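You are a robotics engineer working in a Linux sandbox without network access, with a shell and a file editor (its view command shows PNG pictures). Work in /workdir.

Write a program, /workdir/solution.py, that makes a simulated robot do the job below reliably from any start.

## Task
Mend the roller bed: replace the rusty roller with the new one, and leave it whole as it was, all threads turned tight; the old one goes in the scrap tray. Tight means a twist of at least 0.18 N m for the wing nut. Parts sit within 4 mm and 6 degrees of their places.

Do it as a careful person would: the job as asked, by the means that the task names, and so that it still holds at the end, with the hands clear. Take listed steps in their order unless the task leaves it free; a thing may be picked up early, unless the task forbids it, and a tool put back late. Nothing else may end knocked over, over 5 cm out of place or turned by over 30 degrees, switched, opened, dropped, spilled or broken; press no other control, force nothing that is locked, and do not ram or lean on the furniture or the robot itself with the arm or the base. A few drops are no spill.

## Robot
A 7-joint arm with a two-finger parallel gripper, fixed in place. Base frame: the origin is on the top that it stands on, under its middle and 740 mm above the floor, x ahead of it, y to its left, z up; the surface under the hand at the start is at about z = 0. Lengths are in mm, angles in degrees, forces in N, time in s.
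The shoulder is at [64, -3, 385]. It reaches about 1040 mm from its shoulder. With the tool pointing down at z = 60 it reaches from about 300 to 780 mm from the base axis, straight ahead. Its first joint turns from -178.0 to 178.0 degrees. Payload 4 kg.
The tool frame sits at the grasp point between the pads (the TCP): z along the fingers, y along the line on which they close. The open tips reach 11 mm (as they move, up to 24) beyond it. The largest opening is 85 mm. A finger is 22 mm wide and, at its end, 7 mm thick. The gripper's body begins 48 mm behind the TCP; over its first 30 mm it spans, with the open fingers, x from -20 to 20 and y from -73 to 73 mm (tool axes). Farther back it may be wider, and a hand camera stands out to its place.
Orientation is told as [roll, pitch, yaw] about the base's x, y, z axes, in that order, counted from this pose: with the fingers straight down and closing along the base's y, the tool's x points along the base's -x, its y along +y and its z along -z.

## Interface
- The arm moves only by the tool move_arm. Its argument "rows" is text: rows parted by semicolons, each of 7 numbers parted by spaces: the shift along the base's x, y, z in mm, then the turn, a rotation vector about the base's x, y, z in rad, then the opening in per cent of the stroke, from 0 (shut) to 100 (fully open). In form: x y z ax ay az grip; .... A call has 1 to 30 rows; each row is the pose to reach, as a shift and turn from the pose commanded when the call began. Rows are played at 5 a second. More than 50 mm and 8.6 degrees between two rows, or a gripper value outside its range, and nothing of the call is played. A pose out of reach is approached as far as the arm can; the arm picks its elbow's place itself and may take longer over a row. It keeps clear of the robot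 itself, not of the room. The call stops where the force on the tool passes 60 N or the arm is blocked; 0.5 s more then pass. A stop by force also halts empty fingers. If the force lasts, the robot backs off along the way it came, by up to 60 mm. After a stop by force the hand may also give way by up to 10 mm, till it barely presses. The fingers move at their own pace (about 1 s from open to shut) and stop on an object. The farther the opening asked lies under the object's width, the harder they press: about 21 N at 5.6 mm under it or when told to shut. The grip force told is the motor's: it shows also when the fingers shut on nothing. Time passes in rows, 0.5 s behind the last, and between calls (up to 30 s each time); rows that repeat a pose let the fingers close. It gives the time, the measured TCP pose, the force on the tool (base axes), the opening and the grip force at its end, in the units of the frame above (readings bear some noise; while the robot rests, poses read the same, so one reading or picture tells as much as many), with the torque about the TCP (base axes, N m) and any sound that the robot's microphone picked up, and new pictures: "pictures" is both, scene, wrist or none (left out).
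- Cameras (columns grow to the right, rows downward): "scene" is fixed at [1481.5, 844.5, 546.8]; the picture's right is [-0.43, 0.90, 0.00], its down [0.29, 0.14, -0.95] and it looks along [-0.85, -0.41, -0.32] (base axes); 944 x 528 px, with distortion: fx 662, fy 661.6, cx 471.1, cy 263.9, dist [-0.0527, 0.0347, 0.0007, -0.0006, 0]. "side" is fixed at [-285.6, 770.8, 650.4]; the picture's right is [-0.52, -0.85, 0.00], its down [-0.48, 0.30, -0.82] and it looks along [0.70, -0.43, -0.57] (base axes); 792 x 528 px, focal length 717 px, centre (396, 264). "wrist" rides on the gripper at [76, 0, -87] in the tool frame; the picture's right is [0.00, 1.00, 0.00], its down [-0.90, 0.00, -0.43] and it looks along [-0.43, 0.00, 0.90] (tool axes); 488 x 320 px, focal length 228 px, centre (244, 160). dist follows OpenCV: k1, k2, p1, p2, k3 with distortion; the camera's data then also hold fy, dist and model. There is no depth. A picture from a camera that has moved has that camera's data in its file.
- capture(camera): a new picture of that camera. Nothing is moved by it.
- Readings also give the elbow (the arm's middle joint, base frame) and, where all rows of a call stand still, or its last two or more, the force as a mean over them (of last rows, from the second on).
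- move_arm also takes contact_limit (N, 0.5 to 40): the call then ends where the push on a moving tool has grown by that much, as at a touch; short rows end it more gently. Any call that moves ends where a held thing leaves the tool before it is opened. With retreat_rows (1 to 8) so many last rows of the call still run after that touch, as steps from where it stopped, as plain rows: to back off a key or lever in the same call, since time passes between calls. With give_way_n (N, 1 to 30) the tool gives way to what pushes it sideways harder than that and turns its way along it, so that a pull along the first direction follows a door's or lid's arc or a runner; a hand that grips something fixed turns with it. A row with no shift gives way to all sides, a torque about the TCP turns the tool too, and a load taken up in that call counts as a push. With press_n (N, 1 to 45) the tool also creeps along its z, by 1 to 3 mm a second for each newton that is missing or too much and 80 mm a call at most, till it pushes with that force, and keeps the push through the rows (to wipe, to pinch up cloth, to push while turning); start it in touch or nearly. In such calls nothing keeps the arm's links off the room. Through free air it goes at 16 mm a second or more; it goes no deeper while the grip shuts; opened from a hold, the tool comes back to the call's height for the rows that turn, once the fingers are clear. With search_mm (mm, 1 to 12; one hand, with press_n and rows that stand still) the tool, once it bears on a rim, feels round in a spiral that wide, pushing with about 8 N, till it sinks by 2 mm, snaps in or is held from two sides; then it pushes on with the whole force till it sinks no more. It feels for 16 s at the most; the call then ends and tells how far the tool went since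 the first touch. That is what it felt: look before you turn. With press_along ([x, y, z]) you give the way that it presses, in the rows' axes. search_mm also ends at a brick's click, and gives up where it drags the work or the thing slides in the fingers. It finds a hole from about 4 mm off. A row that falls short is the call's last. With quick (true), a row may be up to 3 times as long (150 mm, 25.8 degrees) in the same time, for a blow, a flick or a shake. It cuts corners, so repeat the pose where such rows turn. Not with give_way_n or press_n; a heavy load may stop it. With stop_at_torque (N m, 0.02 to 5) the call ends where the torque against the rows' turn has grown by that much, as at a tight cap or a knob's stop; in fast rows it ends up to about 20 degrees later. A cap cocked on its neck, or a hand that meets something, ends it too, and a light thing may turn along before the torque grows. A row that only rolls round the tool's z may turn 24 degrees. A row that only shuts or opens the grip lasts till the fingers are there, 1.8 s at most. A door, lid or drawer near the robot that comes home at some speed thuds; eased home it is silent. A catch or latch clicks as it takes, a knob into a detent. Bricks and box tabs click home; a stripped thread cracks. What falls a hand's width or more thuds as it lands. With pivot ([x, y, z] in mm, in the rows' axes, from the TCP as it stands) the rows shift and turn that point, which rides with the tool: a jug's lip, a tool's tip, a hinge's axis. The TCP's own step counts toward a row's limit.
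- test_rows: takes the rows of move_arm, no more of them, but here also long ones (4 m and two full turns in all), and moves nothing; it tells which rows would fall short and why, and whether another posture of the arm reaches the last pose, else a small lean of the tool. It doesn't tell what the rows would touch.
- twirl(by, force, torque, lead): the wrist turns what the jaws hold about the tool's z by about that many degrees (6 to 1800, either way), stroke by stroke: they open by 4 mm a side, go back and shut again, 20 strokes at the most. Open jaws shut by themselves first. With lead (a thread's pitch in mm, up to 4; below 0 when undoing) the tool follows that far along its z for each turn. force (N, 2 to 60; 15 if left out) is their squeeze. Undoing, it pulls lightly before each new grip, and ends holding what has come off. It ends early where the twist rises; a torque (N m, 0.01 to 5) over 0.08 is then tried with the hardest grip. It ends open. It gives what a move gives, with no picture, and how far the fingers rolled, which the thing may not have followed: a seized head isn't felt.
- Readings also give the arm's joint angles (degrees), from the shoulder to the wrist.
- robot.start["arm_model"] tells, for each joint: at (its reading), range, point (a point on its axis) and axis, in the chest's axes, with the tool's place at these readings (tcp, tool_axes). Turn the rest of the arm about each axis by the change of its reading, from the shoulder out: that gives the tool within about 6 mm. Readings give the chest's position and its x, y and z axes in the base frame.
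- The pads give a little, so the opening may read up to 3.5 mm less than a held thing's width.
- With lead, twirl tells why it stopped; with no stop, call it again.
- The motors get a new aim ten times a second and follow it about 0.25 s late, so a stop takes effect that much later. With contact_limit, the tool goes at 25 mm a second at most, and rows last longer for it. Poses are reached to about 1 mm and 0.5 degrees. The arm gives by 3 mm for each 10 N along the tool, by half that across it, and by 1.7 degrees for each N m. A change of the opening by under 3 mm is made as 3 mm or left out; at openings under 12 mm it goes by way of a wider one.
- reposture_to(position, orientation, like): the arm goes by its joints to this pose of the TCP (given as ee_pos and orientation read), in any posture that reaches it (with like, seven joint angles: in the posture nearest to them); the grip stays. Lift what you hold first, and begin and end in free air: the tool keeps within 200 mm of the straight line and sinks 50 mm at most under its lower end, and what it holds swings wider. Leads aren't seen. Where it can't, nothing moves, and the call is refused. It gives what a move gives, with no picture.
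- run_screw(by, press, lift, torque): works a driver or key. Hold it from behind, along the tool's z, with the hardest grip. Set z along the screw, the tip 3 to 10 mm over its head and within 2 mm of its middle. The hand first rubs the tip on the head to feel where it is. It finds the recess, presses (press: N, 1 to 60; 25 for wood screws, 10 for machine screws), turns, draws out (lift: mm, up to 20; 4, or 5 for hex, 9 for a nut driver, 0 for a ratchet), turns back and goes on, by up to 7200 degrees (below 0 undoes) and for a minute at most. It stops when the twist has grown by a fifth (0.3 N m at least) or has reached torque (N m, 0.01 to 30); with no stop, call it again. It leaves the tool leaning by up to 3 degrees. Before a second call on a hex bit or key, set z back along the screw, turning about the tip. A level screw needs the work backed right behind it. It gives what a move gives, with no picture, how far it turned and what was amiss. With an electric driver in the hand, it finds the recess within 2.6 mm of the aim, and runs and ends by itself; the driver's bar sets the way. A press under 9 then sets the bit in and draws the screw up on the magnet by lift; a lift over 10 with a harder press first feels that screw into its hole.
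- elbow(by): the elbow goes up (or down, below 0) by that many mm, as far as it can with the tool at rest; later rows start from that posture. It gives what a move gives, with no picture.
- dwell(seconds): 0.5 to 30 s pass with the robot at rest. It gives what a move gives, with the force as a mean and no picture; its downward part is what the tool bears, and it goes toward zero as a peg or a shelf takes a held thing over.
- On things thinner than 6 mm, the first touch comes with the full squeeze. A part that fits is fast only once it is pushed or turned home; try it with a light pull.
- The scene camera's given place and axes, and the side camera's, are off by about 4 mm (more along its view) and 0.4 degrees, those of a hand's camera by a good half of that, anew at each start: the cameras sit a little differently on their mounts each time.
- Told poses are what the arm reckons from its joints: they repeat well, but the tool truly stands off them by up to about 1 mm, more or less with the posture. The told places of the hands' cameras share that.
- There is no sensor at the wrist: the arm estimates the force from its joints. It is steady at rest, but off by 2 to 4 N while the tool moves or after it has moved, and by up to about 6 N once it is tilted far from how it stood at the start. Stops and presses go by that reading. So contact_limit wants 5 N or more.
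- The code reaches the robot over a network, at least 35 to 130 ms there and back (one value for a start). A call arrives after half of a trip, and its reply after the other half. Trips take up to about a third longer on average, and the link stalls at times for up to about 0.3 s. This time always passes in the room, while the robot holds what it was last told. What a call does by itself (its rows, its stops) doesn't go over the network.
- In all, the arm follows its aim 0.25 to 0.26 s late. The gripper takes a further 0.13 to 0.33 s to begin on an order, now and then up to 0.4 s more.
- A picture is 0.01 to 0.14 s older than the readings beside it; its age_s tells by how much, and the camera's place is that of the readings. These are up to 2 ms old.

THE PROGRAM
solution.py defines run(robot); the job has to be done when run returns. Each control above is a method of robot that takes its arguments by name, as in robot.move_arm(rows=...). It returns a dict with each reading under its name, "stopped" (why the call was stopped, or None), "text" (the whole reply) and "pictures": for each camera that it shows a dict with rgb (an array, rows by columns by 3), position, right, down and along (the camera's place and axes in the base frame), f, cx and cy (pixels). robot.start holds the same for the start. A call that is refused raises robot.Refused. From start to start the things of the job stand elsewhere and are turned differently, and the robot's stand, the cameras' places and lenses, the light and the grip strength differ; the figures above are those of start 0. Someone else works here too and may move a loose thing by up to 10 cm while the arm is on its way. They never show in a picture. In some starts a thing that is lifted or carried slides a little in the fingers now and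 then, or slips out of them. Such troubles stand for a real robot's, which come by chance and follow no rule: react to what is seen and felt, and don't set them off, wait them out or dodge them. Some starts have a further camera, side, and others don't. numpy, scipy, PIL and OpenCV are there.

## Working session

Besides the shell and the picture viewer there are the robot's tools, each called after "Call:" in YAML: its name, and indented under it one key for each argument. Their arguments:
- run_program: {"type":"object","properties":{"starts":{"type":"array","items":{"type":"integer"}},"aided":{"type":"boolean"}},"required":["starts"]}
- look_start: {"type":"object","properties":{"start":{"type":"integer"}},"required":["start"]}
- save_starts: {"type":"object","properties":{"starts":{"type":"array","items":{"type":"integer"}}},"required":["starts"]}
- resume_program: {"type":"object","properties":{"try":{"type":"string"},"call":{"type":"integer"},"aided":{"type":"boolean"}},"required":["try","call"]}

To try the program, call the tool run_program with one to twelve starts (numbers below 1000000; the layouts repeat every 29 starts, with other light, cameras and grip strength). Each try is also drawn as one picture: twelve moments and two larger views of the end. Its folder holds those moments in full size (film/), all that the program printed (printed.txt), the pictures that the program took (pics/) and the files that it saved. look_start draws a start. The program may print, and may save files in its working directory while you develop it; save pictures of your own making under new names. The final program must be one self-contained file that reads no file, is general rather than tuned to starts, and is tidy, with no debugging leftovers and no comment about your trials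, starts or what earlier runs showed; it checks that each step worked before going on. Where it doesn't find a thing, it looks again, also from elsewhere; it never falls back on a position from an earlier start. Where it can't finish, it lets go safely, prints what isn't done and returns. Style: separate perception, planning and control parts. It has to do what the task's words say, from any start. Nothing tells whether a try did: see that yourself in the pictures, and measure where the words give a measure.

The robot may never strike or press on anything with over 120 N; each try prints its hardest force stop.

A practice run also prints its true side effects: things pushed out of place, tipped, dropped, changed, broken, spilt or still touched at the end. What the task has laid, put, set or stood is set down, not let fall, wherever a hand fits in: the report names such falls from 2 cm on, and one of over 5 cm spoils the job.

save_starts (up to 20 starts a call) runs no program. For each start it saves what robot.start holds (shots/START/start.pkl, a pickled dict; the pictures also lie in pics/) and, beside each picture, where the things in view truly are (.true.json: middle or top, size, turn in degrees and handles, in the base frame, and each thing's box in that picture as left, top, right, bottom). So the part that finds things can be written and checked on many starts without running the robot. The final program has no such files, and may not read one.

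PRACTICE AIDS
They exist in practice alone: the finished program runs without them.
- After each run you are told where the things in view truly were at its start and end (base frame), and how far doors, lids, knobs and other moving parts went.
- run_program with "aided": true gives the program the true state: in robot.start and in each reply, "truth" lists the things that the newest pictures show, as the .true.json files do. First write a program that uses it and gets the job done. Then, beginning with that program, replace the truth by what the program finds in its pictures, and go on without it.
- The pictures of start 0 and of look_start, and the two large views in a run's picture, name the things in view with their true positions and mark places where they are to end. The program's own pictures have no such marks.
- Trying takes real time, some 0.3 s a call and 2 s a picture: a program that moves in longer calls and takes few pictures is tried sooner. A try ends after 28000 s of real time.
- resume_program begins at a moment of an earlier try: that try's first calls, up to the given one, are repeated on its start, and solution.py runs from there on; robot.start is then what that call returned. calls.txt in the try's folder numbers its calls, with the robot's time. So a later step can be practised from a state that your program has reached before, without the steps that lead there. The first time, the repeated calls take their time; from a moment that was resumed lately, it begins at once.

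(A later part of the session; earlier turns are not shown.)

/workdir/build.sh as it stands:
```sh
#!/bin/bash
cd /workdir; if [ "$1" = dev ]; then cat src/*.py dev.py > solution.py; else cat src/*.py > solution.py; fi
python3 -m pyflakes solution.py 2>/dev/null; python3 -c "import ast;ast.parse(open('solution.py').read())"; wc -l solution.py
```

```bash
cd /workdir && cat src/40_hand.py
```

```text
# ======================================================================================
# Skills: looking, taking and putting
# ======================================================================================

class Worker:
    """Handles things with the arm, checks each step and keeps the world up to date."""

    TOUCH, PUSH, PULL = 8.0, 12.0, 25.0
    NUDGES = [(0, 0, 0), (0, 0, 0), (0.9, 0, 0), (-0.9, 0, 0), (0, 0.9, 0), (0, -0.9, 0), (0, 0, 0.5), (0, 0, -0.5),
              (1.8, 0, 0), (-1.8, 0, 0), (0, 1.8, 0), (0, -1.8, 0)]

    def __init__(self, arm, world):
        self.arm, self.world = arm, world
        self.held = self.hold = self.held_width = None

    # ---- moving ----

    @property
    def held_pose(self):
        return level(self.held.kind, self.arm.pose @ self.hold)

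    def riding(self):
        return hand_boxes(self.arm.width) + (moved(self.held.kind.boxes, self.hold) if self.held else [])

    def take_hold(self, thing, hold):
        """Note that the fingers have shut on a thing, which lies at `hold` in the tool's frame."""
        self.held, self.hold, self.held_width = thing, hold, min(thing.kind.width, self.arm.width)

    def release(self):
        """Note that the held thing is out of the hand, and lies on the bench under it."""
        thing, pose = self.held, self.held_pose
        thing.pose, self.held = Pose.flat(*pose.p[:2], pose.yaw, thing.kind.lying_z), None
        return thing

    def check_hold(self):
        if self.held and self.arm.width < max(self.held_width - 5, 1.5):
            raise Lost(self.release())

    def travel(self, target):
        for leg in plan_route(self.world, self.held, self.arm.aim, target, self.riding()):
            arrived = self.arm.follow(leg)
            self.check_hold()
            if not arrived:
                raise Blocked("the hand did not get through")
            self.arm.settle()
            if may_flip_wrist(self.arm.aim) and may_flip_wrist(target):
                self.arm.raise_elbow(12)
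            elif leans(self.arm.aim):
                self.arm.raise_elbow(35)

    def mend_posture(self):
        """Undo a flip of the wrist, high over all things."""
        arm = self.arm
        if arm.wrist_flipped:
            arm.move(arm.aim.turned("z", arm.joints[6] - np.clip(arm.joints[6], -145, 145)))
            self.travel(within_reach(straightened(arm.aim).at_height(HIGH_UP)))
        if arm.wrist_flipped:
            arm.raise_elbow(35)
            arm.reposture(arm.pose)

    def feel(self, target, force):
        arrived = self.arm.feel(target, force)
        self.check_hold()
        return arrived

    def back_off(self):
        """Draw the hand back from what it is at; if it is not carrying anything, it opens first."""
        arm = self.arm
        if not self.held and arm.opening == 0:
            arm.set_opening(min(arm.width + 12, Arm.STROKE))
        arm.feel(within_reach(arm.aim.raised(HOVER) if self.held else arm.aim.backed(HOVER)), self.PULL)

    # ---- looking ----

    def look_for(self, thing):
        """A view that heeds what all else that is known hides."""
        view = self.arm.look().behind(self.world.boxes(thing, self.held))
        self.check_hold()
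        return view.behind(moved(self.held.kind.boxes, self.held_pose), wholly=True) if self.held else view

    def look_from(self, point, distance, heading, thing):
        """A view of a point from about this distance, or None if the hand cannot get there."""
        tool = plan_look(point, distance, heading, self.riding(), self.world.obstacles(self.held))
        if tool is None:
            return None
        try:
            self.travel(tool)
        except Blocked:
            self.mend_posture()
            return None
        return self.look_for(thing)

    def locate(self, thing):
        """Find a thing that is not where it was: from above that place, from higher up, then from all around."""
        kind, last, others = thing.kind.upright or thing.kind, thing.pose, Solids(self.world.boxes(thing))
        first, close, spread = (190, 110, 20) if kind is NUT else (280, 190, 60)
        looks = [(last.p * (1, 1, 0), first, 170), (last.p * (1, 1, 0), 330, 300)]
        looks += [(self.world.bed(offset), first + 30, 220) for offset in grid((0, -260, 260), (-130, 190), [0])]
        if not self.held:
            self.arm.set_opening(Arm.STROKE)
        best = Sighting(FAINT, None, None)
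        for point, distance, radius in looks:
            view = self.look_from(point, distance, last.yaw + 90, thing)
            seen = view and search_fallen([view], kind, point, radius, others)
            if seen and seen.quality > FAINT:
                views = [self.look_from(seen.pose.p, close, seen.pose.yaw + angle, thing) for angle in (90, 30)]
                seen = search_fallen([other for other in views if other] + [view], kind, seen.pose.p, spread, others)
                best = seen if seen and seen.quality > best.quality else best
            if best.quality > SURE:
                break
        if best.pose is None:
            raise Trouble(f"the {kind.name} is nowhere to be seen")
        turned = best.kind.symmetric and abs(wrap(best.pose.yaw - last.yaw)) > 90
        thing.kind, thing.pose, thing.lost = best.kind, level(best.kind, best.pose.turned("z", 180 * turned)), False
        if thing.seat and self.in_seat(thing, thing.pose):
            thing.pose = thing.seat

    @staticmethod
    def in_seat(thing, pose):
        pose = level(thing.kind, pose.turned("z", 180 * (abs(wrap(pose.yaw - thing.seat.yaw)) > 90)))
        return pose.near(thing.seat, 5 if thing.kind.round else 3.5, 4)

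    def inspect(self):
        """See how the held thing lies in the fingers now. False if that is not clear; a Setback if it has tilted far."""
        kind, view = self.held.kind, self.arm.look()
        self.check_hold()
        hold = None if kind.upright else find_in_hand(view, self.arm.pose, kind, self.hold)
        before, self.hold = self.hold, hold or self.hold
        if not kind.small and before.angle(self.hold) > 14:
            raise Setback(f"the {kind.name} has tilted in the fingers")
        return hold is not None

    # ---- taking ----

    def still_there(self, thing, grip, distance):
        """Look at a thing that is about to be taken, and correct the grip if it lies nearly as expected."""
        if thing.seated:
            return True
        seen = recheck([self.look_for(thing)], thing.kind, grip.pose)
        if seen is None or not seen.near(grip.pose, distance, 30 if thing.kind.small else 6):
            return False
        grip.pose, thing.pose = seen, level(thing.kind, seen)
        return True

    def close_on(self, thing, grip):
        """Bring the hand to a grip, making sure that the thing is there, and shut the fingers; returns their width."""
        arm = self.arm
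        arm.set_opening(grip.opening)
        self.travel(grip.tool.backed(HOVER))
        if not self.still_there(thing, grip, 7):
            raise Lost(thing)
        thing.tried += (grip.tool,)
        arm.move(grip.tool.backed(HOVER - 10))
        arm.feel(grip.tool, self.PUSH)
        if arm.pose.distance(grip.tool) > 3.5 or not self.still_there(thing, grip, 4):
            raise Lost(thing)
        return arm.set_opening(0)

    def get_free(self, thing):
        """Carry or draw a thing that lies awkwardly into the open, if there is a way; it is then to be found anew."""
        arm, grip = self.arm, plan_any_grip(self.world, thing)
        end = grip and plan_freeing(self.world, thing, grip)
        if end is None:
            return
        if self.close_on(thing, grip) > 2:
            self.take_hold(thing, arm.pose.inverse() @ grip.pose)
            if not can_lift(thing, grip):
                self.feel(arm.aim.raised(3), self.PULL)
                self.feel(end.raised(3), self.PULL)
            elif self.feel(arm.aim.raised(HOVER), self.PULL):
                self.travel(end.raised(HOVER))
            self.touch_down(arm.aim.at_height(end.p[2]))
            self.release()
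        raise Lost(thing)

    def take(self, thing, onward):
        """Grip a thing and lift it clear. `onward(hold)` is the cost of what is to follow."""
        grip = plan_grip(self.world, thing, onward)
        if grip is None or under_stand(thing.kind, thing.pose):
            self.get_free(thing)
        if grip is None:
            raise Trouble(f"the hand cannot get at the {thing.kind.name}")
        if abs(self.close_on(thing, grip) - thing.kind.width) > 3:
            raise Lost(thing)
        self.take_hold(thing, self.arm.pose.inverse() @ grip.pose)
        self.inspect()
        self.lift()
        thing.tried = ()

    def lift(self):
        thing, start = self.held, self.arm.aim
        height, thing.pose = free_height(self.world, thing, thing.pose), copy.copy(thing.pose)
        for x, y, _ in self.NUDGES:
            if self.feel(start.shifted((x, y, height)), self.PULL):
                if not self.inspect():
                    self.feel(within_reach(self.arm.aim.raised(15)), self.PULL)
                return
            self.arm.move(self.arm.aim.raised(-2))
        self.arm.feel(start, self.TOUCH)
        self.held = None
        raise Lost(thing)

    # ---- putting ----

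    def let_go(self, spare=10.0):
        """Open the fingers a little and draw the hand back; returns the pose in which the thing was left."""
        pose, thing = self.held_pose, self.release()
        self.arm.set_opening(thing.kind.width + spare)
        self.arm.move(within_reach(self.arm.aim.backed(HOVER)))
        return pose

    def hover_over(self, goal, height):
        """Bring the held thing over a goal; returns the pose, alike to the goal, that it is to take, or None."""
        _, pose = plan_setting(self.world, self.held, self.hold, goal)
        if pose:
            self.travel((pose @ self.hold.inverse()).raised(height))
        return pose

    def touch_down(self, tool):
        """Lower the hand to about a pose, till it meets something."""
        for _ in range(3):
            if self.feel(tool.raised(-4), self.TOUCH) or self.arm.pose.p[2] < tool.p[2] + 1.5:
                return

    def park(self):
        """Set the held thing down on a free place of the bench."""
        thing = self.held
        if thing.parking and Solids(thing.kind.boxes).gap(thing.parking, Solids(self.world.boxes(thing))) < 4:
            thing.parking = None
        for _ in range(4):
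            thing.parking = thing.parking or plan_parking(self.world, thing, self.held_pose, [(0, self.hold)])[1]
            if thing.parking is None:
                break
            pose = self.hover_over(thing.parking, HOVER)
            if pose:
                self.inspect()
                tool = pose @ self.hold.inverse()
                self.arm.move(tool.raised(HOVER - 5))
                self.touch_down(tool)
                self.inspect()
                if self.held_pose.p[2] < pose.p[2] + (12 if thing.kind.small else 5):
                    self.let_go()
                    return
                self.feel(tool.raised(HOVER), self.PULL)
                self.world.blocked += moved(thing.kind.boxes, thing.parking)
            thing.parking = None
        raise Trouble(f"the {thing.kind.name} could not be set down")

    def stand_up(self, thing):
        """Take a part that lies on its side, lean the hand and let the part tip onto its foot."""
        arm, kind = self.arm, thing.kind
        self.take(thing, lambda hold: tipping_cost(kind, hold))
        if tipping_cost(kind, self.hold) == np.inf:
            thing.parking = None
            self.park()
            return
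        plan = plan_tipping(self.world, thing, self.hold)
        if plan is None:
            raise Trouble(f"there is no room to stand the {kind.name} up")
        place, tool = plan
        self.travel(tool.raised(HOVER))
        if kind.small:
            self.feel(tool, self.TOUCH)
        else:
            self.touch_down(tool)
        self.release()
        thing.kind, thing.pose = kind.upright, place
        arm.set_opening(kind.width + 7)
        arm.feel(drawn_back(arm.aim).raised(2), self.PULL)
        arm.feel(arm.aim.raised(HOVER), self.PULL)
        self.locate(thing)

    def insert(self):
        """Lower the held part into its seat on the bed and let it go there."""
        thing = self.held
        height = above = free_height(self.world, thing, thing.seat)
        pose = self.hover_over(thing.seat, height + 3)
        if pose is None:
            raise Setback(f"the {thing.kind.name} cannot be fitted as it is held")
        for x, y, yaw in self.NUDGES:
            self.inspect()
            tool = (pose @ Pose.flat(x, y, yaw)) @ self.hold.inverse()
            self.feel(tool.raised(above), self.PULL)
            self.feel(tool.raised(-4), self.PUSH)
            self.inspect()
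            above = self.held_pose.p[2] - pose.p[2]
            if above < 2.5:
                thing.pose = self.let_go()
                return
            above += 4
            self.feel(self.arm.aim.raised(4), self.PULL)
        self.feel((pose @ self.hold.inverse()).raised(height - HOVER), self.PULL)
        raise Setback(f"the {thing.kind.name} does not go into its seat")

    def see_again(self, thing):
        """Where a thing that has just been let go is seen to lie."""
        pose, quality = fit_edges([self.arm.look()], thing.kind.outline, thing.pose, (4, 4, 4, 0, 2, 2))
        if quality < 0.55:
            raise Lost(thing)
        return pose
```

```bash
cd /workdir && cat src/45_nuts.py src/50_job.py; cat dev.py; cat dev_drop.py
```

```text
# ======================================================================================
# Skills: the wing nuts
# ======================================================================================

def on_stud(nut):
    return nut.pose.distance(nut.seat) < THREAD_TOP - BRIDGE_TOP + 1


class NutTurner:
    """Turns a wing nut on its stud in half turns of the wrist, gripping the hub along the wings."""

    SWING, OPENING = 90.0, 50.0
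    THREAD_ANGLE = 360 * (THREAD_TOP - BRIDGE_TOP) / PITCH
    AIMED_TWIST, LEAST_TWIST = 0.6, 0.35

    def __init__(self, worker, nut):
        self.worker, self.arm, self.nut = worker, worker.arm, nut

    def tool_at(self, angle, foot):
        """The tool at a wrist angle, on the nut with its foot at this height."""
        stud = self.nut.seat.p
        return hand_down((stud[0], stud[1], max(foot, stud[2]) + NUT.grip[2]), bearing(stud) + angle)

    def grip(self):
        if not 13 < self.arm.set_opening(0) < NUT_SIZE[0] + 3:
            raise Lost(self.nut)

    def reach(self):
        """Come down on the nut on its stud and grip it."""
        arm, worker, foot = self.arm, self.worker, self.nut.pose.p[2]
        arm.set_opening(self.OPENING)
        worker.travel(self.tool_at(0, foot).raised(HOVER))
        wings = find_wings(arm.look(), self.nut.pose)
        tool = self.tool_at(wrap(wings - bearing(self.nut.seat.p) + 10, 180) - 10, foot)
        worker.travel(tool.raised(HOVER))
        arm.feel(tool, worker.PUSH)
        if arm.pose.distance(tool) > 3.5:
            raise Blocked("the fingers do not get down to the wing nut")
        self.grip()

    def felt_on_stud(self):
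        """Whether a nut that was lost over its stud has fallen onto it."""
        nut, last = self.nut, self.nut.pose
        if np.linalg.norm((last.p - nut.seat.p)[:2]) > 25:
            return False
        try:
            nut.pose, nut.lost = nut.seat.at_height(THREAD_TOP), False
            self.reach()
        except Setback:
            nut.pose, nut.lost = last, True
        self.worker.back_off()
        return not nut.lost

    def regrip(self, angle, foot):
        """Let go, turn the wrist back to an angle and take the nut again."""
        self.worker.held = None
        self.arm.set_opening(self.OPENING)
        if self.arm.aim.tilt < 179:
            self.arm.move(self.tool_at(wrist_angle(self.arm.aim), foot))
        if self.arm.roll(angle - wrist_angle(self.arm.aim)):
            self.arm.settle()
        self.arm.move(self.tool_at(angle, foot))
        self.grip()

    def rises(self):
        """Whether the nut follows a light pull; if it does not, the hand goes back down."""
        arm, aim, before = self.arm, self.arm.aim, self.arm.pose.p[2]
        for pull in (3, 5.5, 8):
            arm.move(aim.raised(pull))
            if arm.pose.p[2] - before > 1.5:
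                return True
            if arm.lift < -4:
                break
        arm.move(aim)
        return False

    def undo(self):
        """Turn the nut off its thread and lift it off the stud."""
        arm, foot = self.arm, self.nut.pose.p[2]
        self.reach()
        for stroke in range(int(2 * self.THREAD_ANGLE / 180)):
            angle = self.SWING - wrist_angle(arm.aim)
            if not arm.roll(angle, PITCH * angle / 360, step=20 if stroke else 10, stop_at_torque=2.0):
                raise Trouble("the wing nut is seized")
            foot = min(foot + PITCH * angle / 360, THREAD_TOP)
            self.nut.pose = self.nut.seat.at_height(foot)
            if foot > THREAD_TOP - 2.3 and self.rises() and self.lift_off():
                return
            self.regrip(-self.SWING, foot)
        raise Trouble("the wing nut does not come off")

    def lift_off(self):
        worker, aim = self.worker, self.arm.aim
        worker.take_hold(self.nut, usual_hold(NUT))
        if worker.feel(aim.at_height(STUD_TOP + 12 + NUT.grip[2]), worker.PUSH):
            return True
        self.arm.move(aim.raised(-3))
        return False

    def bring(self):
        """Take the nut, from the bench or where it lies loose on its stud, and hold it over the thread."""
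        worker = self.worker
        if on_stud(self.nut):
            self.reach()
            worker.take_hold(self.nut, usual_hold(NUT))
            return
        worker.take(self.nut, lambda hold: 0.0)
        heading = (self.tool_at(self.SWING, THREAD_TOP) @ worker.hold).yaw
        if not worker.hover_over(Pose.flat(*self.nut.seat.p[:2], heading, THREAD_TOP), STUD_TOP + 12 - THREAD_TOP):
            raise Setback("the wing nut cannot be put on as it is held")

    def swing_to(self, angle, sink=0.0):
        """Turn the hand about the stud."""
        start, shares = self.arm.aim, np.linspace(0, 1, 25)[1:]
        by = angle - wrist_angle(start)
        if abs(by) > 20:
            self.arm.follow([start.swung(self.nut.seat.p, turn("z", by * t)).raised(-sink * t) for t in shares], stop_at_torque=0.6)
        self.worker.check_hold()

    def put_on(self):
        """Feel the nut down onto its thread and turn it till the thread has caught."""
        arm, worker = self.arm, self.worker
        self.bring()
        for _ in range(3):
            self.swing_to(self.SWING)
            tool = arm.aim.raised(THREAD_TOP - worker.held_pose.p[2])
            worker.feel(tool.raised(-3), worker.TOUCH)
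            if arm.pose.p[2] > tool.p[2] + 2:
                worker.feel(arm.aim.raised(-4), worker.TOUCH)
            if arm.pose.p[2] > tool.p[2] + 3.5:
                arm.seek_hole(worker.TOUCH, 6)
            self.swing_to(-self.SWING, sink=PITCH)
            if not self.rises():
                worker.held, self.nut.pose = None, self.nut.seat.at_height(THREAD_TOP)
                return
        raise Setback("the wing nut does not catch the thread")

    def tighten(self):
        """Turn a nut that has caught down the thread till it is tight."""
        arm, turned = self.arm, 90.0
        while turned < 2 * self.THREAD_ANGLE:
            self.regrip(self.SWING, THREAD_TOP - PITCH * turned / 360)
            step = 20 if turned < 0.8 * self.THREAD_ANGLE else 8
            arm.roll(-2 * self.SWING, -PITCH / 2, step, stop_at_torque=0.45)
            while arm.twist < self.AIMED_TWIST and wrist_angle(arm.aim) > 3 - self.SWING:
                arm.roll(-6 if arm.twist < 0.25 else -3)
            turned += self.SWING - wrist_angle(arm.aim)
            if arm.twist >= self.AIMED_TWIST:
                held_against = arm.twist
                arm.set_opening(self.OPENING)
                if held_against - arm.twist > self.LEAST_TWIST:
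                    arm.move(arm.aim.raised(HOVER))
                    if turned < 0.7 * self.THREAD_ANGLE:
                        raise Trouble("the wing nut jams before it is down")
                    self.nut.pose = self.nut.seat
                    return
        raise Trouble("the wing nut does not get tight")


# ======================================================================================
# The job
# ======================================================================================

class Job:
    """Takes stock and does the steps in their order."""

    def __init__(self, robot):
        self.arm, self.world = Arm(robot), World()
        self.worker = Worker(self.arm, self.world)
        self.nuts, self.guides = [], []
        self.bridge = self.rusty = self.new = self.tray = None

    # ---- taking stock ----

    def overview(self, point, angle):
        """A view from high over a point, or None if the arm cannot get there."""
        arm = self.arm
        outward = unit((point - SHOULDER) * (1, 1, 0))
        radius = np.clip(np.linalg.norm((point - SHOULDER)[:2]), 330, 630)
        tool = hand_down(SHOULDER + radius * outward, bearing(point) + angle).at_height(HIGH_UP)
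        if not arm.rise_to(HIGH_UP):
            return None
        if not arm.follow(arc(arm.aim, tool, 45)):
            try:
                arm.reposture(tool)
            except Blocked:
                return None
        arm.settle()
        return arm.look()

    def first_sight_of_bed(self):
        arm = self.arm
        views = [View(picture) for picture in arm.robot.start["pictures"].values()]
        for _ in range(2):
            places = [pose.p for pose in spot_bed(views)[:3]]
            places += [SHOULDER + turn("z", swing) @ (arm.aim.p - SHOULDER) for swing in (0, -25, 25)]
            for place in places:
                view = self.overview(place, 0)
                bed = view and find_bed(view)
                if bed:
                    return bed
            views = arm.fixed_views()
        raise Trouble("the roller bed is nowhere to be seen")

    def find_around_bed(self, views, kind, needed):
        """A thing that stands around the bed; if it is needed and not in the views, look from other places."""
        bed, known = self.world.bed, self.world.boxes()

        def seek(some, centre, radius, least=SURE):
            return search([view.behind(known) for view in some], kind, centre, radius, least)

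        pose = seek(views, bed.p, 560 if kind is TRAY else 460)
        if needed:
            for x, (y, angle) in itertools.product((330, -330), ((120, 90), (-80, -90))):
                view = None if pose else self.overview(bed((x, y, 0)), angle)
                if view:
                    views.append(view)
                    pose = seek(views[::-1], bed((x, y, 0)), 330)
            pose = pose or seek(views, bed.p, 560, FAINT)
            if pose is None:
                raise Trouble(f"the {kind.name} is nowhere to be seen")
        return pose and Thing(kind, pose)

    def survey(self):
        """Find the bed and all around it, and plan where the parts that come off will wait."""
        arm, world = self.arm, self.world
        arm.set_opening(Arm.STROKE)
        arm.rise_to(HIGH_UP)
        arm.unwind()
        bed = self.first_sight_of_bed()
        views = [view for view in (self.overview(bed.p, angle) for angle in (-95, 0, 95)) if view]
        bed, arm.mount = calibrate(views, bed)
        self.take_stock(views, bed)
        for nut, angle in zip(self.nuts, (70, -70)):
            self.worker.travel(hand_down(nut.pose.p + (0, 0, 60), bearing(nut.pose.p) + angle))
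            views.append(arm.look())
        bed, arm.mount = calibrate(views, bed)
        self.take_stock(views, bed)
        self.look_over_tray(views)
        world.bench = Bench(views, bed)
        plan_waiting(world, self.guides + [self.bridge], self.nuts)

    def look_over_tray(self, views):
        """From the side the tray shows only its far rims, and those may be hidden; from above it shows both ends."""
        tray, known = self.tray, self.world.boxes(self.tray)
        above = self.worker.look_from(tray.pose.p, 290, tray.pose.yaw + 90, tray)
        if above:
            tray.pose = search([above] + [view.behind(known) for view in views], TRAY, tray.pose.p, 150) or tray.pose

    def take_stock(self, views, bed):
        def part(kind, x, y, yaw, z):
            seat = bed @ Pose.flat(x, y, yaw, z)
            return Thing(kind, seat, seat)

        world, slot = self.world, find_rusty_slot(views, bed)
        self.nuts = [part(NUT, 0, y, 0, BRIDGE_TOP) for y in (-RAIL_Y, RAIL_Y)]
        self.guides = [part(GUIDE, 0, y, 0, RAIL_TOP) for y in (-RAIL_Y, RAIL_Y)]
        self.bridge, self.rusty = part(BRIDGE, 0, 0, 90, GUIDE_TOP), part(RUSTY_ROLLER, slot, 0, 90, SLOT_Z)
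        world.bed, world.things = bed, self.nuts + self.guides + [self.bridge, self.rusty]
        world.fixed = STAND_BOXES + moved(FRAME_BOXES, bed)
        world.fixed += [box for x in SLOTS_X if x != slot for box in part(NEW_ROLLER, x, 0, 90, SLOT_Z).boxes]
        found = {}
        for kind in (LEAFLET, TRAY, NEW_ROLLER, REST):
            found[kind] = self.find_around_bed(views, kind, needed=kind in (TRAY, NEW_ROLLER))
            world.things += [found[kind]] if found[kind] else []
        self.tray, self.new = found[TRAY], found[NEW_ROLLER]
        self.new.seat = self.rusty.seat
        if found[LEAFLET]:      # the guide beside it goes first, which leaves the bed's open side to the hand
            self.guides.sort(key=lambda guide: guide.seat.distance(found[LEAFLET].pose))
        if not found[REST] and self.new.pose.p[2] > ROLLER_RADIUS + 4:
            world.things.append(Thing(REST, self.new.pose.at_height(0)))

    # ---- the steps ----

    def persist(self, thing, step):
        """Do a step till it has worked. After a setback, first find the thing again and stand it up."""
        worker, setback = self.worker, None
        for _ in range(14):
            try:
                if worker.held:
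                    worker.park()
                worker.mend_posture()
                if thing.lost and not (thing.kind is NUT and NutTurner(worker, thing).felt_on_stud()):
                    worker.locate(thing)
                if thing.kind.upright:
                    worker.stand_up(thing)
                else:
                    step(thing)
                    return
            except Setback as latest:
                setback = latest
                worker.back_off()
        raise Trouble(setback or f"the {thing.kind.name} does not stand up")

    def setting_cost(self, thing, goal):
        return lambda hold: plan_setting(self.world, thing, hold, goal)[0] if goal else 0.0

    def remove(self, thing):
        if thing.parking and thing.pose.near(thing.parking, 20, 45 if thing.kind is NUT else 5):
            return
        if thing.kind is NUT and on_stud(thing):
            NutTurner(self.worker, thing).undo()
        else:
            self.worker.take(thing, self.setting_cost(thing, thing.parking))
        self.worker.park()

    def in_tray(self, pose):
        ends = self.tray.pose.local(pose(grid((-ROLLER_BODY / 2, ROLLER_BODY / 2), [0], [0])))
        return bool(np.all(np.abs(ends) < np.multiply(TRAY_SIZE, (0.5, 0.5, 0.9))))

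    def scrap(self, roller):
        if not self.in_tray(roller.pose):
            self.worker.take(roller, lambda hold: plan_scrapping(self.world, roller, hold, self.tray)[0])
            self.lay_in_tray(roller)
            roller.pose = self.worker.see_again(roller)
            if not self.in_tray(roller.pose):
                raise Lost(roller)

    def lay_in_tray(self, roller):
        arm, worker, tray = self.arm, self.worker, self.tray
        for _ in range(4):
            _, pose = plan_scrapping(self.world, roller, worker.hold, tray)
            if pose is None:
                break
            worker.travel((pose @ worker.hold.inverse()).raised(HOVER))
            seen = recheck([worker.look_for(tray)], TRAY, tray.pose)
            if seen and seen.near(tray.pose, 4, 2):
                worker.inspect()
                tool = pose @ worker.hold.inverse()
                worker.feel(tool, worker.TOUCH)
                if arm.pose.p[2] > tool.p[2] + 2:
                    worker.feel(tool, worker.TOUCH)
                worker.inspect()
                if worker.held_pose.near(level(roller.kind, pose), 7, 5):
                    worker.let_go(spare=8)
                    roller.pose = level(roller.kind, pose).at_height(TRAY_FLOOR + ROLLER_RADIUS)
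                    return
                worker.feel(tool.raised(HOVER), worker.PULL)
            if seen:
                tray.pose = seen
            else:
                worker.locate(tray)
        raise Setback("the rusty roller could not be laid in the tray")

    def fit(self, thing):
        worker = self.worker
        if not thing.seated:
            worker.take(thing, self.setting_cost(thing, thing.seat))
            worker.insert()
            if not worker.in_seat(thing, worker.see_again(thing)):
                raise Lost(thing)
        thing.pose, thing.parking = thing.seat, None

    def fasten(self, nut):
        turner = NutTurner(self.worker, nut)
        turner.put_on()
        turner.tighten()
        nut.parking = None

    def steps(self):
        """What is to be done, in order: (in words, thing, step)."""
        return ([("take off a wing nut", nut, self.remove) for nut in self.nuts]
                + [("take off the bridge", self.bridge, self.remove)]
                + [("take off a side guide", guide, self.remove) for guide in self.guides]
                + [("lay the rusty roller in the scrap tray", self.rusty, self.scrap),
                   ("fit the new roller", self.new, self.fit)]
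                + [("put back a side guide", guide, self.fit) for guide in self.guides]
                + [("put back the bridge", self.bridge, self.fit)]
                + [("turn a wing nut on and tight", nut, self.fasten) for nut in self.nuts])

    def withdraw(self):
        """Set down what is held, open the fingers and take the hand up and clear."""
        arm, worker = self.arm, self.worker
        try:
            if worker.held:
                worker.park()
        except Trouble:
            arm.feel(arm.aim.at_height(NUT.grip[2]), worker.TOUCH)
        worker.held = None
        worker.back_off()
        arm.rise_to(260)

    def run(self):
        to_do = [("find the things and mend the bed",)]
        try:
            self.survey()
            to_do = self.steps()
            while to_do:
                self.persist(*to_do[0][1:])
                to_do.pop(0)
        except Trouble as trouble:
            print(f"Stopped: {trouble}. Not done: " + "; ".join(step[0] for step in to_do) + ".")
        else:
            print("The roller bed is mended.")
        self.withdraw()


def run(robot):
    Job(robot).run()


# ---- development logging ----
import time as _time, pickle as _pickle, traceback as _tb
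np.set_printoptions(precision=1, suppress=True, linewidth=220)
_L = open('log.txt', 'w'); _C = open('all.txt', 'w'); _S = dict(depth=0, n=0, job=None, looks=[], ev=[])
def _log(*a): print('  ' * _S['depth'] + ' '.join(str(x) for x in a), file=_L, flush=True)
def _p(p):
    if p is None or p is False: return str(p)
    return '%s%s' % (p.p, Rotation.from_matrix(p.R).as_euler('xyz', degrees=True))
def _h(h): return 'None' if h is None else '%s%s' % (h.p, Rotation.from_matrix(TOOL_DOWN.T @ turn('z', 180) @ h.R).as_rotvec(degrees=True))
_note = Arm.note
def _note2(self, r):
    _note(self, r); _S['n'] += 1
    print('#%d t%.1f' % (_S['n'] - 1, r['t']), _p(self.pose), 'aim', _p(getattr(self, 'aim', None)), 'F', r['force'], 'T', r['wrist_torque'], 'w', self.width, np.array(r['joint angles']).round(), (r['stopped'] or '')[:60], file=_C, flush=True)
    if _S['n'] > 1 and (r['stopped'] or r.get('sounds') or r.get('sound')):
        _log('#%d t%.0f' % (_S['n'] - 1, r['t']), self.pose.p, 'F', r['force'], 'Tz', self.twist, 'w', self.width, (r['stopped'] or '')[:110], r.get('sounds') or r.get('sound') or '')
Arm.note = _note2
_play = Arm.play
def _play2(self, *a, **k):
    r = _play(self, *a, **k)
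    if not r and not self.reading['stopped']: _log('SHORT #%d' % (_S['n'] - 1), _p(self.pose), self.reading['text'][:420].replace('\n', ' | '))
    return r
Arm.play = _play2
_look = Arm.look
def _look2(self):
    v = _look(self); w = _S['job'].worker
    _S['looks'].append(dict(n=_S['n'] - 1, pic={k: x for k, x in self.reading['pictures']['wrist'].items() if k != 'rgb'}, mount=self.mount, tool=(self.pose.p, self.pose.R), width=self.width,
        truth=self.reading.get('truth'), held=w.held and w.held.kind.name, hold=w.held and (w.hold.p, w.hold.R)))
    return v
Arm.look = _look2
def _true(kind, pose):
    T = _S['job'].arm.reading.get('truth') or []
    name = {'bridge': 'gauge bridge'}.get(kind.name, kind.name)
    if kind.upright: kind, pose = kind.upright, pose @ kind.standing
    T = [t for t in T if t['name'] == name]
    if not T or pose is None: return ''
    c = pose((0, 0, 0 if kind.round else kind.boxes[0].high[2] / 2))
    t = min(T, key=lambda t: np.linalg.norm(c - t['centre']))
    return 'ERR %s yaw %.1f tilt %s' % (c - t['centre'], wrap(pose.yaw - t['yaw'] - (0 if kind in (NUT, GUIDE) else 90), 180), t['tilt'])
def _wrap(cls, name, show=None):
    f = getattr(cls, name)
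    def g(self, *a, **k):
        th = [x for x in a if isinstance(x, Thing)]
        _log('>', name, th[0].kind.name if th else '', '#%d' % (_S['n'] - 1)); _S['depth'] += 1
        if name in ('locate', 'stand_up', 'get_free'): _S['ev'].append('%s %s #%d' % (name, th[0].kind.name, _S['n'] - 1))
        if name == 'back_off': _S['ev'].append('back #%d' % (_S['n'] - 1))
        _S['q'] = 0
        try:
            r = f(self, *a, **k)
            if show: _log('=', show(self, r, *a))
            return r
        except Exception as e:
            _log('!', repr(e)); raise
        finally: _S['depth'] -= 1
    setattr(cls, name, g)
def _after(cls, name, show):
    f = getattr(cls, name)
    def g(self, *a, **k):
        _S['q'] = 0; r = f(self, *a, **k); _log(name, '#%d' % (_S['n'] - 1), show(self, r, *a)); return r
    setattr(cls, name, g)
_fit = fit_edges
def fit_edges(*a, **k):
    r = _fit(*a, **k); _S['q'] = max(r[1], _S.get('q', 0)); return r
_after(Worker, 'inspect', lambda s, r: '%s q%.2f %s %s' % (r, _S['q'], _h(s.hold), _true(s.held.kind, s.arm.pose @ s.hold)))
_after(Worker, 'still_there', lambda s, r, t, g, d: '%s q%.2f %s %s' % (r, _S['q'], _p(g.pose), _true(t.kind, g.pose)))
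_wrap(Worker, 'see_again', lambda s, r, t: 'q%.2f %s %s' % (_S['q'], t.seat and _p(t.seat.inverse() @ r), _true(t.kind, r)))
_after(NutTurner, 'rises', lambda s, r: '%s %s' % (r, s.arm.pose.p))
_after(NutTurner, 'grip', lambda s, r: '%s w%s' % (s.arm.pose.p - s.nut.seat.p, s.arm.width))
for _n in ('take', 'park', 'let_go', 'lift', 'stand_up', 'back_off', 'get_free'): _wrap(Worker, _n)
_unflip = Arm.reposture
def _unflip2(self, t):
    _S['ev'].append('REPOSTURE #%d' % (_S['n'] - 1)); _unflip(self, t)
Arm.reposture = _unflip2
_wrap(Worker, 'insert', lambda s, r, *a: r)
_wrap(Worker, 'locate', lambda s, r, t: '%s %s %s' % ('TOPPLED' if t.kind.upright else '', _p(t.pose), _true(t.kind, t.pose)))
for _n in ('undo', 'put_on', 'tighten', 'felt_on_stud', 'reach', 'bring'): _wrap(NutTurner, _n, lambda s, r: r)
for _n in ('remove', 'scrap', 'fit', 'fasten', 'lay_in_tray'): _wrap(Job, _n)
_wrap(Job, 'survey', lambda s, r: '%s mount %s\n' % (_p(s.world.bed), s.arm.mount) + '\n'.join('    %s %s -> %s' % (t.kind.name, _p(t.pose), _p(t.parking)) for t in s.world.things))
_ch = Worker.check_hold
def _ch2(self):
    try: _ch(self)
    except Lost as e:
        _S['ev'].append('DROP %s #%d z%.0f' % (str(e)[4:16], _S['n'] - 1, self.arm.pose.p[2])); raise
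Worker.check_hold = _ch2
def run(robot):
    _S['job'] = Job(robot)
    try: _S['job'].run()
    except Exception: print(_tb.format_exc()[-700:])
    print('; '.join(_S['ev']), 'calls', _S['n'], 't', _S['job'].arm.reading['t'])
    _pickle.dump(_S['looks'], open('looks.pkl', 'wb'))

# ---- induced drops (development) ----
_R = np.random.default_rng(); _D = dict(left=None, who=None, count={})
_follow = Arm.follow
def _follow2(self, poses, **k):
    w = _S['job'].worker; poses = list(poses)
    if w.held is None or 'stop_at_torque' in k:
        if w.held is None: _D['who'] = None
        return _follow(self, poses, **k)
    if _D['who'] is not w.held:
        _D['who'] = w.held; n = _D['count'].get(w.held, 0)
        _D['left'] = _R.uniform(20, 300) if self.aim.p[2] < 55 and _R.random() < CHANCE and n < MOST and w.held.kind.name in WHICH else 1e9
    at = self.aim
    for i, p in enumerate(poses):
        d = at.distance(p)
        if d > _D['left']:
            _follow(self, poses[:i] + [at.toward(p, _D['left'] / d)], **k)
            _D['count'][w.held] = _D['count'].get(w.held, 0) + 1; _D['left'] = 1e9
            self.opening = self.width + 14
            rest = poses[i:i + 3]; rest = rest if rest[-1].p[2] >= self.aim.p[2] - 1 else [self.aim]
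            _follow(self, rest); self.play([self.STILL] * 2); self.set_opening(0)
            return False
        _D['left'] -= d; at = p
    return _follow(self, poses, **k)
Arm.follow = _follow2
```

```bash
cd /workdir && ./build.sh dev
```

```text
2394 solution.py
```

Call:
run_program:
  starts: [107,103,110,111,112,113]
  aided: true

```text
start 107: the program ran to its end; ended at 973 s after 552 calls; force stops 0; side effects: none; picture: runs/045_start107/film.png
truly, at the start (base frame, mm): roller middle [236.0, 335.0, 47.0], turned 45.0 degrees; roller middle [281.0, 380.0, 47.0], turned 45.0 degrees; new roller middle [197.0, 253.0, 22.0], turned 54.0 degrees; roller middle [372.0, 471.0, 47.0], turned 45.0 degrees; side guide middle [371.0, 336.0, 68.0], turned 45.0 degrees; side guide middle [237.0, 470.0, 68.0], turned 45.0 degrees; gauge bridge middle [304.0, 403.0, 97.0], turned 45.0 degrees; wing nut middle [371.0, 336.0, 123.0], turned 45.0 degrees; wing nut middle [237.0, 470.0, 123.0], turned 45.0 degrees; rusty roller middle [327.0, 426.0, 47.0], turned 45.0 degrees; bed scrap top [488.0, 729.0, 4.0], turned 63.0 degrees; leaflet middle [66.0, 647.0, 133.0], turned 50.0 degrees
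truly, at the end (base frame, mm): roller middle [236.0, 335.0, 47.0], turned 45.0 degrees; roller middle [281.0, 380.0, 47.0], turned 45.0 degrees; new roller middle [327.0, 426.0, 47.0], turned 45.0 degrees; roller middle [372.0, 471.0, 47.0], turned 45.0 degrees; side guide middle [372.0, 337.0, 68.0], turned 45.0 degrees; side guide middle [237.0, 472.0, 68.0], turned 45.0 degrees; gauge bridge middle [303.0, 404.0, 97.0], turned 45.0 degrees; wing nut middle [371.0, 336.0, 123.0], turned -98.0 degrees; wing nut middle [237.0, 470.0, 123.0], turned 114.0 degrees; rusty roller middle [482.0, 719.0, 23.0], turned 64.0 degrees; bed scrap top [488.0, 729.0, 4.0], turned 63.0 degrees; leaflet middle [66.0, 647.0, 133.0], turned 50.0 degrees; scrap tray middle [488.0, 729.0, 20.0], turned 63.0 degrees
The roller bed is mended.
REPOSTURE #2; back #272; locate rusty roller #273; back #550 calls 553 t 973.1

start 103: the program ran to its end; ended at 914 s after 512 calls; force stops 0; side effects: none; picture: runs/045_start103/film.png
truly, at the start (base frame, mm): roller middle [655.0, -117.0, 47.0], turned 135.0 degrees; roller middle [610.0, -72.0, 47.0], turned 135.0 degrees; new roller middle [737.0, -228.0, 27.0], turned 135.0 degrees; roller middle [519.0, 19.0, 47.0], turned 135.0 degrees; side guide middle [654.0, 18.0, 68.0], turned 135.0 degrees; side guide middle [520.0, -116.0, 68.0], turned 135.0 degrees; gauge bridge middle [587.0, -49.0, 97.0], turned 135.0 degrees; wing nut middle [654.0, 18.0, 123.0], turned 135.0 degrees; wing nut middle [520.0, -116.0, 123.0], turned 135.0 degrees; rusty roller middle [564.0, -27.0, 47.0], turned 135.0 degrees; bed scrap top [340.0, 127.0, 4.0], turned 124.0 degrees; leaflet middle [432.0, -290.0, 133.0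], turned 144.0 degrees
truly, at the end (base frame, mm): roller middle [655.0, -117.0, 47.0], turned 135.0 degrees; roller middle [610.0, -72.0, 47.0], turned 135.0 degrees; new roller middle [565.0, -25.0, 47.0], turned 135.0 degrees; roller middle [519.0, 19.0, 47.0], turned 135.0 degrees; side guide middle [655.0, 18.0, 68.0], turned 135.0 degrees; side guide middle [520.0, -117.0, 68.0], turned 135.0 degrees; gauge bridge middle [588.0, -49.0, 97.0], turned 135.0 degrees; wing nut middle [654.0, 18.0, 123.0], turned -123.0 degrees; wing nut middle [520.0, -116.0, 123.0], turned -114.0 degrees; rusty roller middle [341.0, 126.0, 23.0], turned 124.0 degrees; bed scrap top [340.0, 127.0, 4.0], turned 124.0 degrees; leaflet middle [432.0, -290.0, 133.0], turned 144.0 degrees; scrap tray middle [340.0, 127.0, 20.0], turned 124.0 degrees
The roller bed is mended.
back #510 calls 513 t 914.0

start 110: the program ran to its end; ended at 96 s after 40 calls; force stops 0; side effects: none; picture: runs/045_start110/film.png
truly, at the start (base frame, mm): roller middle [300.0, -201.0, 47.0], turned -45.0 degrees; roller middle [345.0, -246.0, 47.0], turned -45.0 degrees; new roller middle [304.0, -85.0, 19.0], turned 141.0 degrees; roller middle [436.0, -337.0, 47.0], turned -45.0 degrees; side guide middle [301.0, -336.0, 68.0], turned -45.0 degrees; side guide middle [435.0, -202.0, 68.0], turned -45.0 degrees; gauge bridge middle [368.0, -269.0, 97.0], turned -45.0 degrees; wing nut middle [301.0, -336.0, 123.0], turned -45.0 degrees; wing nut middle [435.0, -202.0, 123.0], turned -45.0 degrees; rusty roller middle [390.0, -291.0, 47.0], turned -45.0 degrees; bed scrap top [715.0, -489.0, 4.0], turned -70.0 degrees; leaflet middle [603.0, -63.0, 133.0], turned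 -47.0 degrees
truly, at the end (base frame, mm): roller middle [300.0, -201.0, 47.0], turned -45.0 degrees; roller middle [345.0, -246.0, 47.0], turned -45.0 degrees; new roller middle [304.0, -85.0, 19.0], turned 141.0 degrees; roller middle [436.0, -337.0, 47.0], turned -45.0 degrees; side guide middle [301.0, -336.0, 68.0], turned -45.0 degrees; side guide middle [435.0, -202.0, 68.0], turned -45.0 degrees; gauge bridge middle [368.0, -269.0, 97.0], turned -45.0 degrees; wing nut middle [301.0, -336.0, 123.0], turned -45.0 degrees; wing nut middle [435.0, -202.0, 123.0], turned 24.0 degrees; rusty roller middle [390.0, -291.0, 47.0], turned -45.0 degrees; bed scrap top [715.0, -489.0, 4.0], turned -70.0 degrees; leaflet middle [603.0, -63.0, 133.0], turned -47.0 degrees
Stopped: the wing nut is seized. Not done: take off a wing nut; take off a wing nut; take off the bridge; take off a side guide; take off a side guide; lay the rusty roller in the scrap tray; fit the new roller; put back a side guide; put back a side guide; put back the bridge; turn a wing nut on and tight; turn a wing nut on and tight.
back #37 calls 41 t 95.7

start 111: the program ran to its end; ended at 989 s after 538 calls; force stops 0; side effects: none; picture: runs/045_start111/film.png
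truly, at the start (base frame, mm): roller middle [454.0, 20.0, 47.0], turned 0.0 degrees; roller middle [518.0, 20.0, 47.0], turned 0.0 degrees; new roller middle [375.0, -11.0, 19.0], turned -11.0 degrees; roller middle [646.0, 20.0, 47.0], turned 0.0 degrees; side guide middle [550.0, -75.0, 68.0], turned 0.0 degrees; side guide middle [550.0, 115.0, 68.0], turned 0.0 degrees; gauge bridge middle [550.0, 20.0, 97.0], turned 0.0 degrees; wing nut middle [550.0, -75.0, 123.0], turned 0.0 degrees; wing nut middle [550.0, 115.0, 123.0], turned 0.0 degrees; rusty roller middle [582.0, 20.0, 47.0], turned 0.0 degrees; bed scrap top [932.0, 17.0, 4.0], turned -7.0 degrees; leaflet middle [608.0, 304.0, 133.0], turned -3.0 degrees
truly, at the end (base frame, mm): roller middle [454.0, 20.0, 47.0], turned 0.0 degrees; roller middle [518.0, 20.0, 47.0], turned 0.0 degrees; new roller middle [583.0, 20.0, 47.0], turned 0.0 degrees; roller middle [646.0, 20.0, 47.0], turned 0.0 degrees; side guide middle [551.0, -75.0, 68.0], turned 0.0 degrees; side guide middle [551.0, 115.0, 68.0], turned 0.0 degrees; gauge bridge middle [551.0, 20.0, 97.0], turned 0.0 degrees; wing nut middle [550.0, -75.0, 123.0], turned -157.0 degrees; wing nut middle [550.0, 115.0, 123.0], turned 46.0 degrees; rusty roller middle [967.0, 13.0, 23.0], turned -7.0 degrees; bed scrap top [932.0, 17.0, 4.0], turned -7.0 degrees; leaflet middle [608.0, 304.0, 133.0], turned -3.0 degrees
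The roller bed is mended.
back #536 calls 539 t 988.7

start 112: the program ran to its end; ended at 946 s after 531 calls; force stops 0; side effects: none; picture: runs/045_start112/film.png
truly, at the start (base frame, mm): roller middle [596.0, 330.0, 47.0], turned -180.0 degrees; roller middle [532.0, 330.0, 47.0], turned -180.0 degrees; new roller middle [733.0, 310.0, 27.0], turned -180.0 degrees; roller middle [404.0, 330.0, 47.0], turned -180.0 degrees; side guide middle [500.0, 425.0, 68.0], turned -180.0 degrees; side guide middle [500.0, 235.0, 68.0], turned -180.0 degrees; gauge bridge middle [500.0, 330.0, 97.0], turned -180.0 degrees; wing nut middle [500.0, 425.0, 123.0], turned -180.0 degrees; wing nut middle [500.0, 235.0, 123.0], turned -180.0 degrees; rusty roller middle [468.0, 330.0, 47.0], turned -180.0 degrees; bed scrap top [148.0, 305.0, 4.0], turned 149.0 degrees; leaflet middle [404.0, -4.0, 133.0], turned -172.0 degrees
truly, at the end (base frame, mm): roller middle [596.0, 330.0, 47.0], turned -180.0 degrees; roller middle [532.0, 330.0, 47.0], turned -180.0 degrees; new roller middle [469.0, 330.0, 47.0], turned -180.0 degrees; roller middle [404.0, 330.0, 47.0], turned -180.0 degrees; side guide middle [501.0, 426.0, 68.0], turned -180.0 degrees; side guide middle [501.0, 235.0, 68.0], turned 180.0 degrees; gauge bridge middle [501.0, 331.0, 97.0], turned 180.0 degrees; wing nut middle [500.0, 425.0, 123.0], turned -89.0 degrees; wing nut middle [500.0, 235.0, 123.0], turned -102.0 degrees; rusty roller middle [140.0, 310.0, 23.0], turned 149.0 degrees; bed scrap top [148.0, 305.0, 4.0], turned 149.0 degrees; scrap tray middle [148.0, 305.0, 20.0], turned 149.0 degrees
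The roller bed is mended.
REPOSTURE #7; back #529 calls 532 t 945.6

start 113: the program ran to its end; ended at 1035 s after 573 calls; force stops 0; side effects: none; picture: runs/045_start113/film.png
truly, at the start (base frame, mm): roller middle [342.0, 229.0, 47.0], turned 45.0 degrees; roller middle [387.0, 274.0, 47.0], turned 45.0 degrees; new roller middle [276.0, 418.0, 19.0], turned 158.0 degrees; roller middle [478.0, 365.0, 47.0], turned 45.0 degrees; side guide middle [477.0, 230.0, 68.0], turned 45.0 degrees; side guide middle [343.0, 364.0, 68.0], turned 45.0 degrees; gauge bridge middle [410.0, 297.0, 97.0], turned 45.0 degrees; wing nut middle [477.0, 230.0, 123.0], turned 45.0 degrees; wing nut middle [343.0, 364.0, 123.0], turned 45.0 degrees; rusty roller middle [433.0, 320.0, 47.0], turned 45.0 degrees; bed scrap top [652.0, 588.0, 4.0], turned 18.0 degrees; leaflet middle [98.0, 507.0, 133.0], turned 50.0 degrees
truly, at the end (base frame, mm): roller middle [342.0, 229.0, 47.0], turned 45.0 degrees; roller middle [387.0, 274.0, 47.0], turned 45.0 degrees; new roller middle [433.0, 319.0, 47.0], turned -135.0 degrees; roller middle [478.0, 365.0, 47.0], turned 45.0 degrees; side guide middle [478.0, 231.0, 68.0], turned 45.0 degrees; side guide middle [344.0, 365.0, 68.0], turned 45.0 degrees; gauge bridge middle [410.0, 298.0, 97.0], turned 45.0 degrees; wing nut middle [477.0, 230.0, 123.0], turned -113.0 degrees; wing nut middle [343.0, 364.0, 123.0], turned 92.0 degrees; rusty roller middle [676.0, 596.0, 23.0], turned 17.0 degrees; bed scrap top [652.0, 588.0, 4.0], turned 18.0 degrees; leaflet middle [98.0, 507.0, 133.0], turned 50.0 degrees
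The roller bed is mended.
locate scrap tray #258; back #275; locate rusty roller #276; back #289; locate new roller #290; back #571 calls 574 t 1034.6
```

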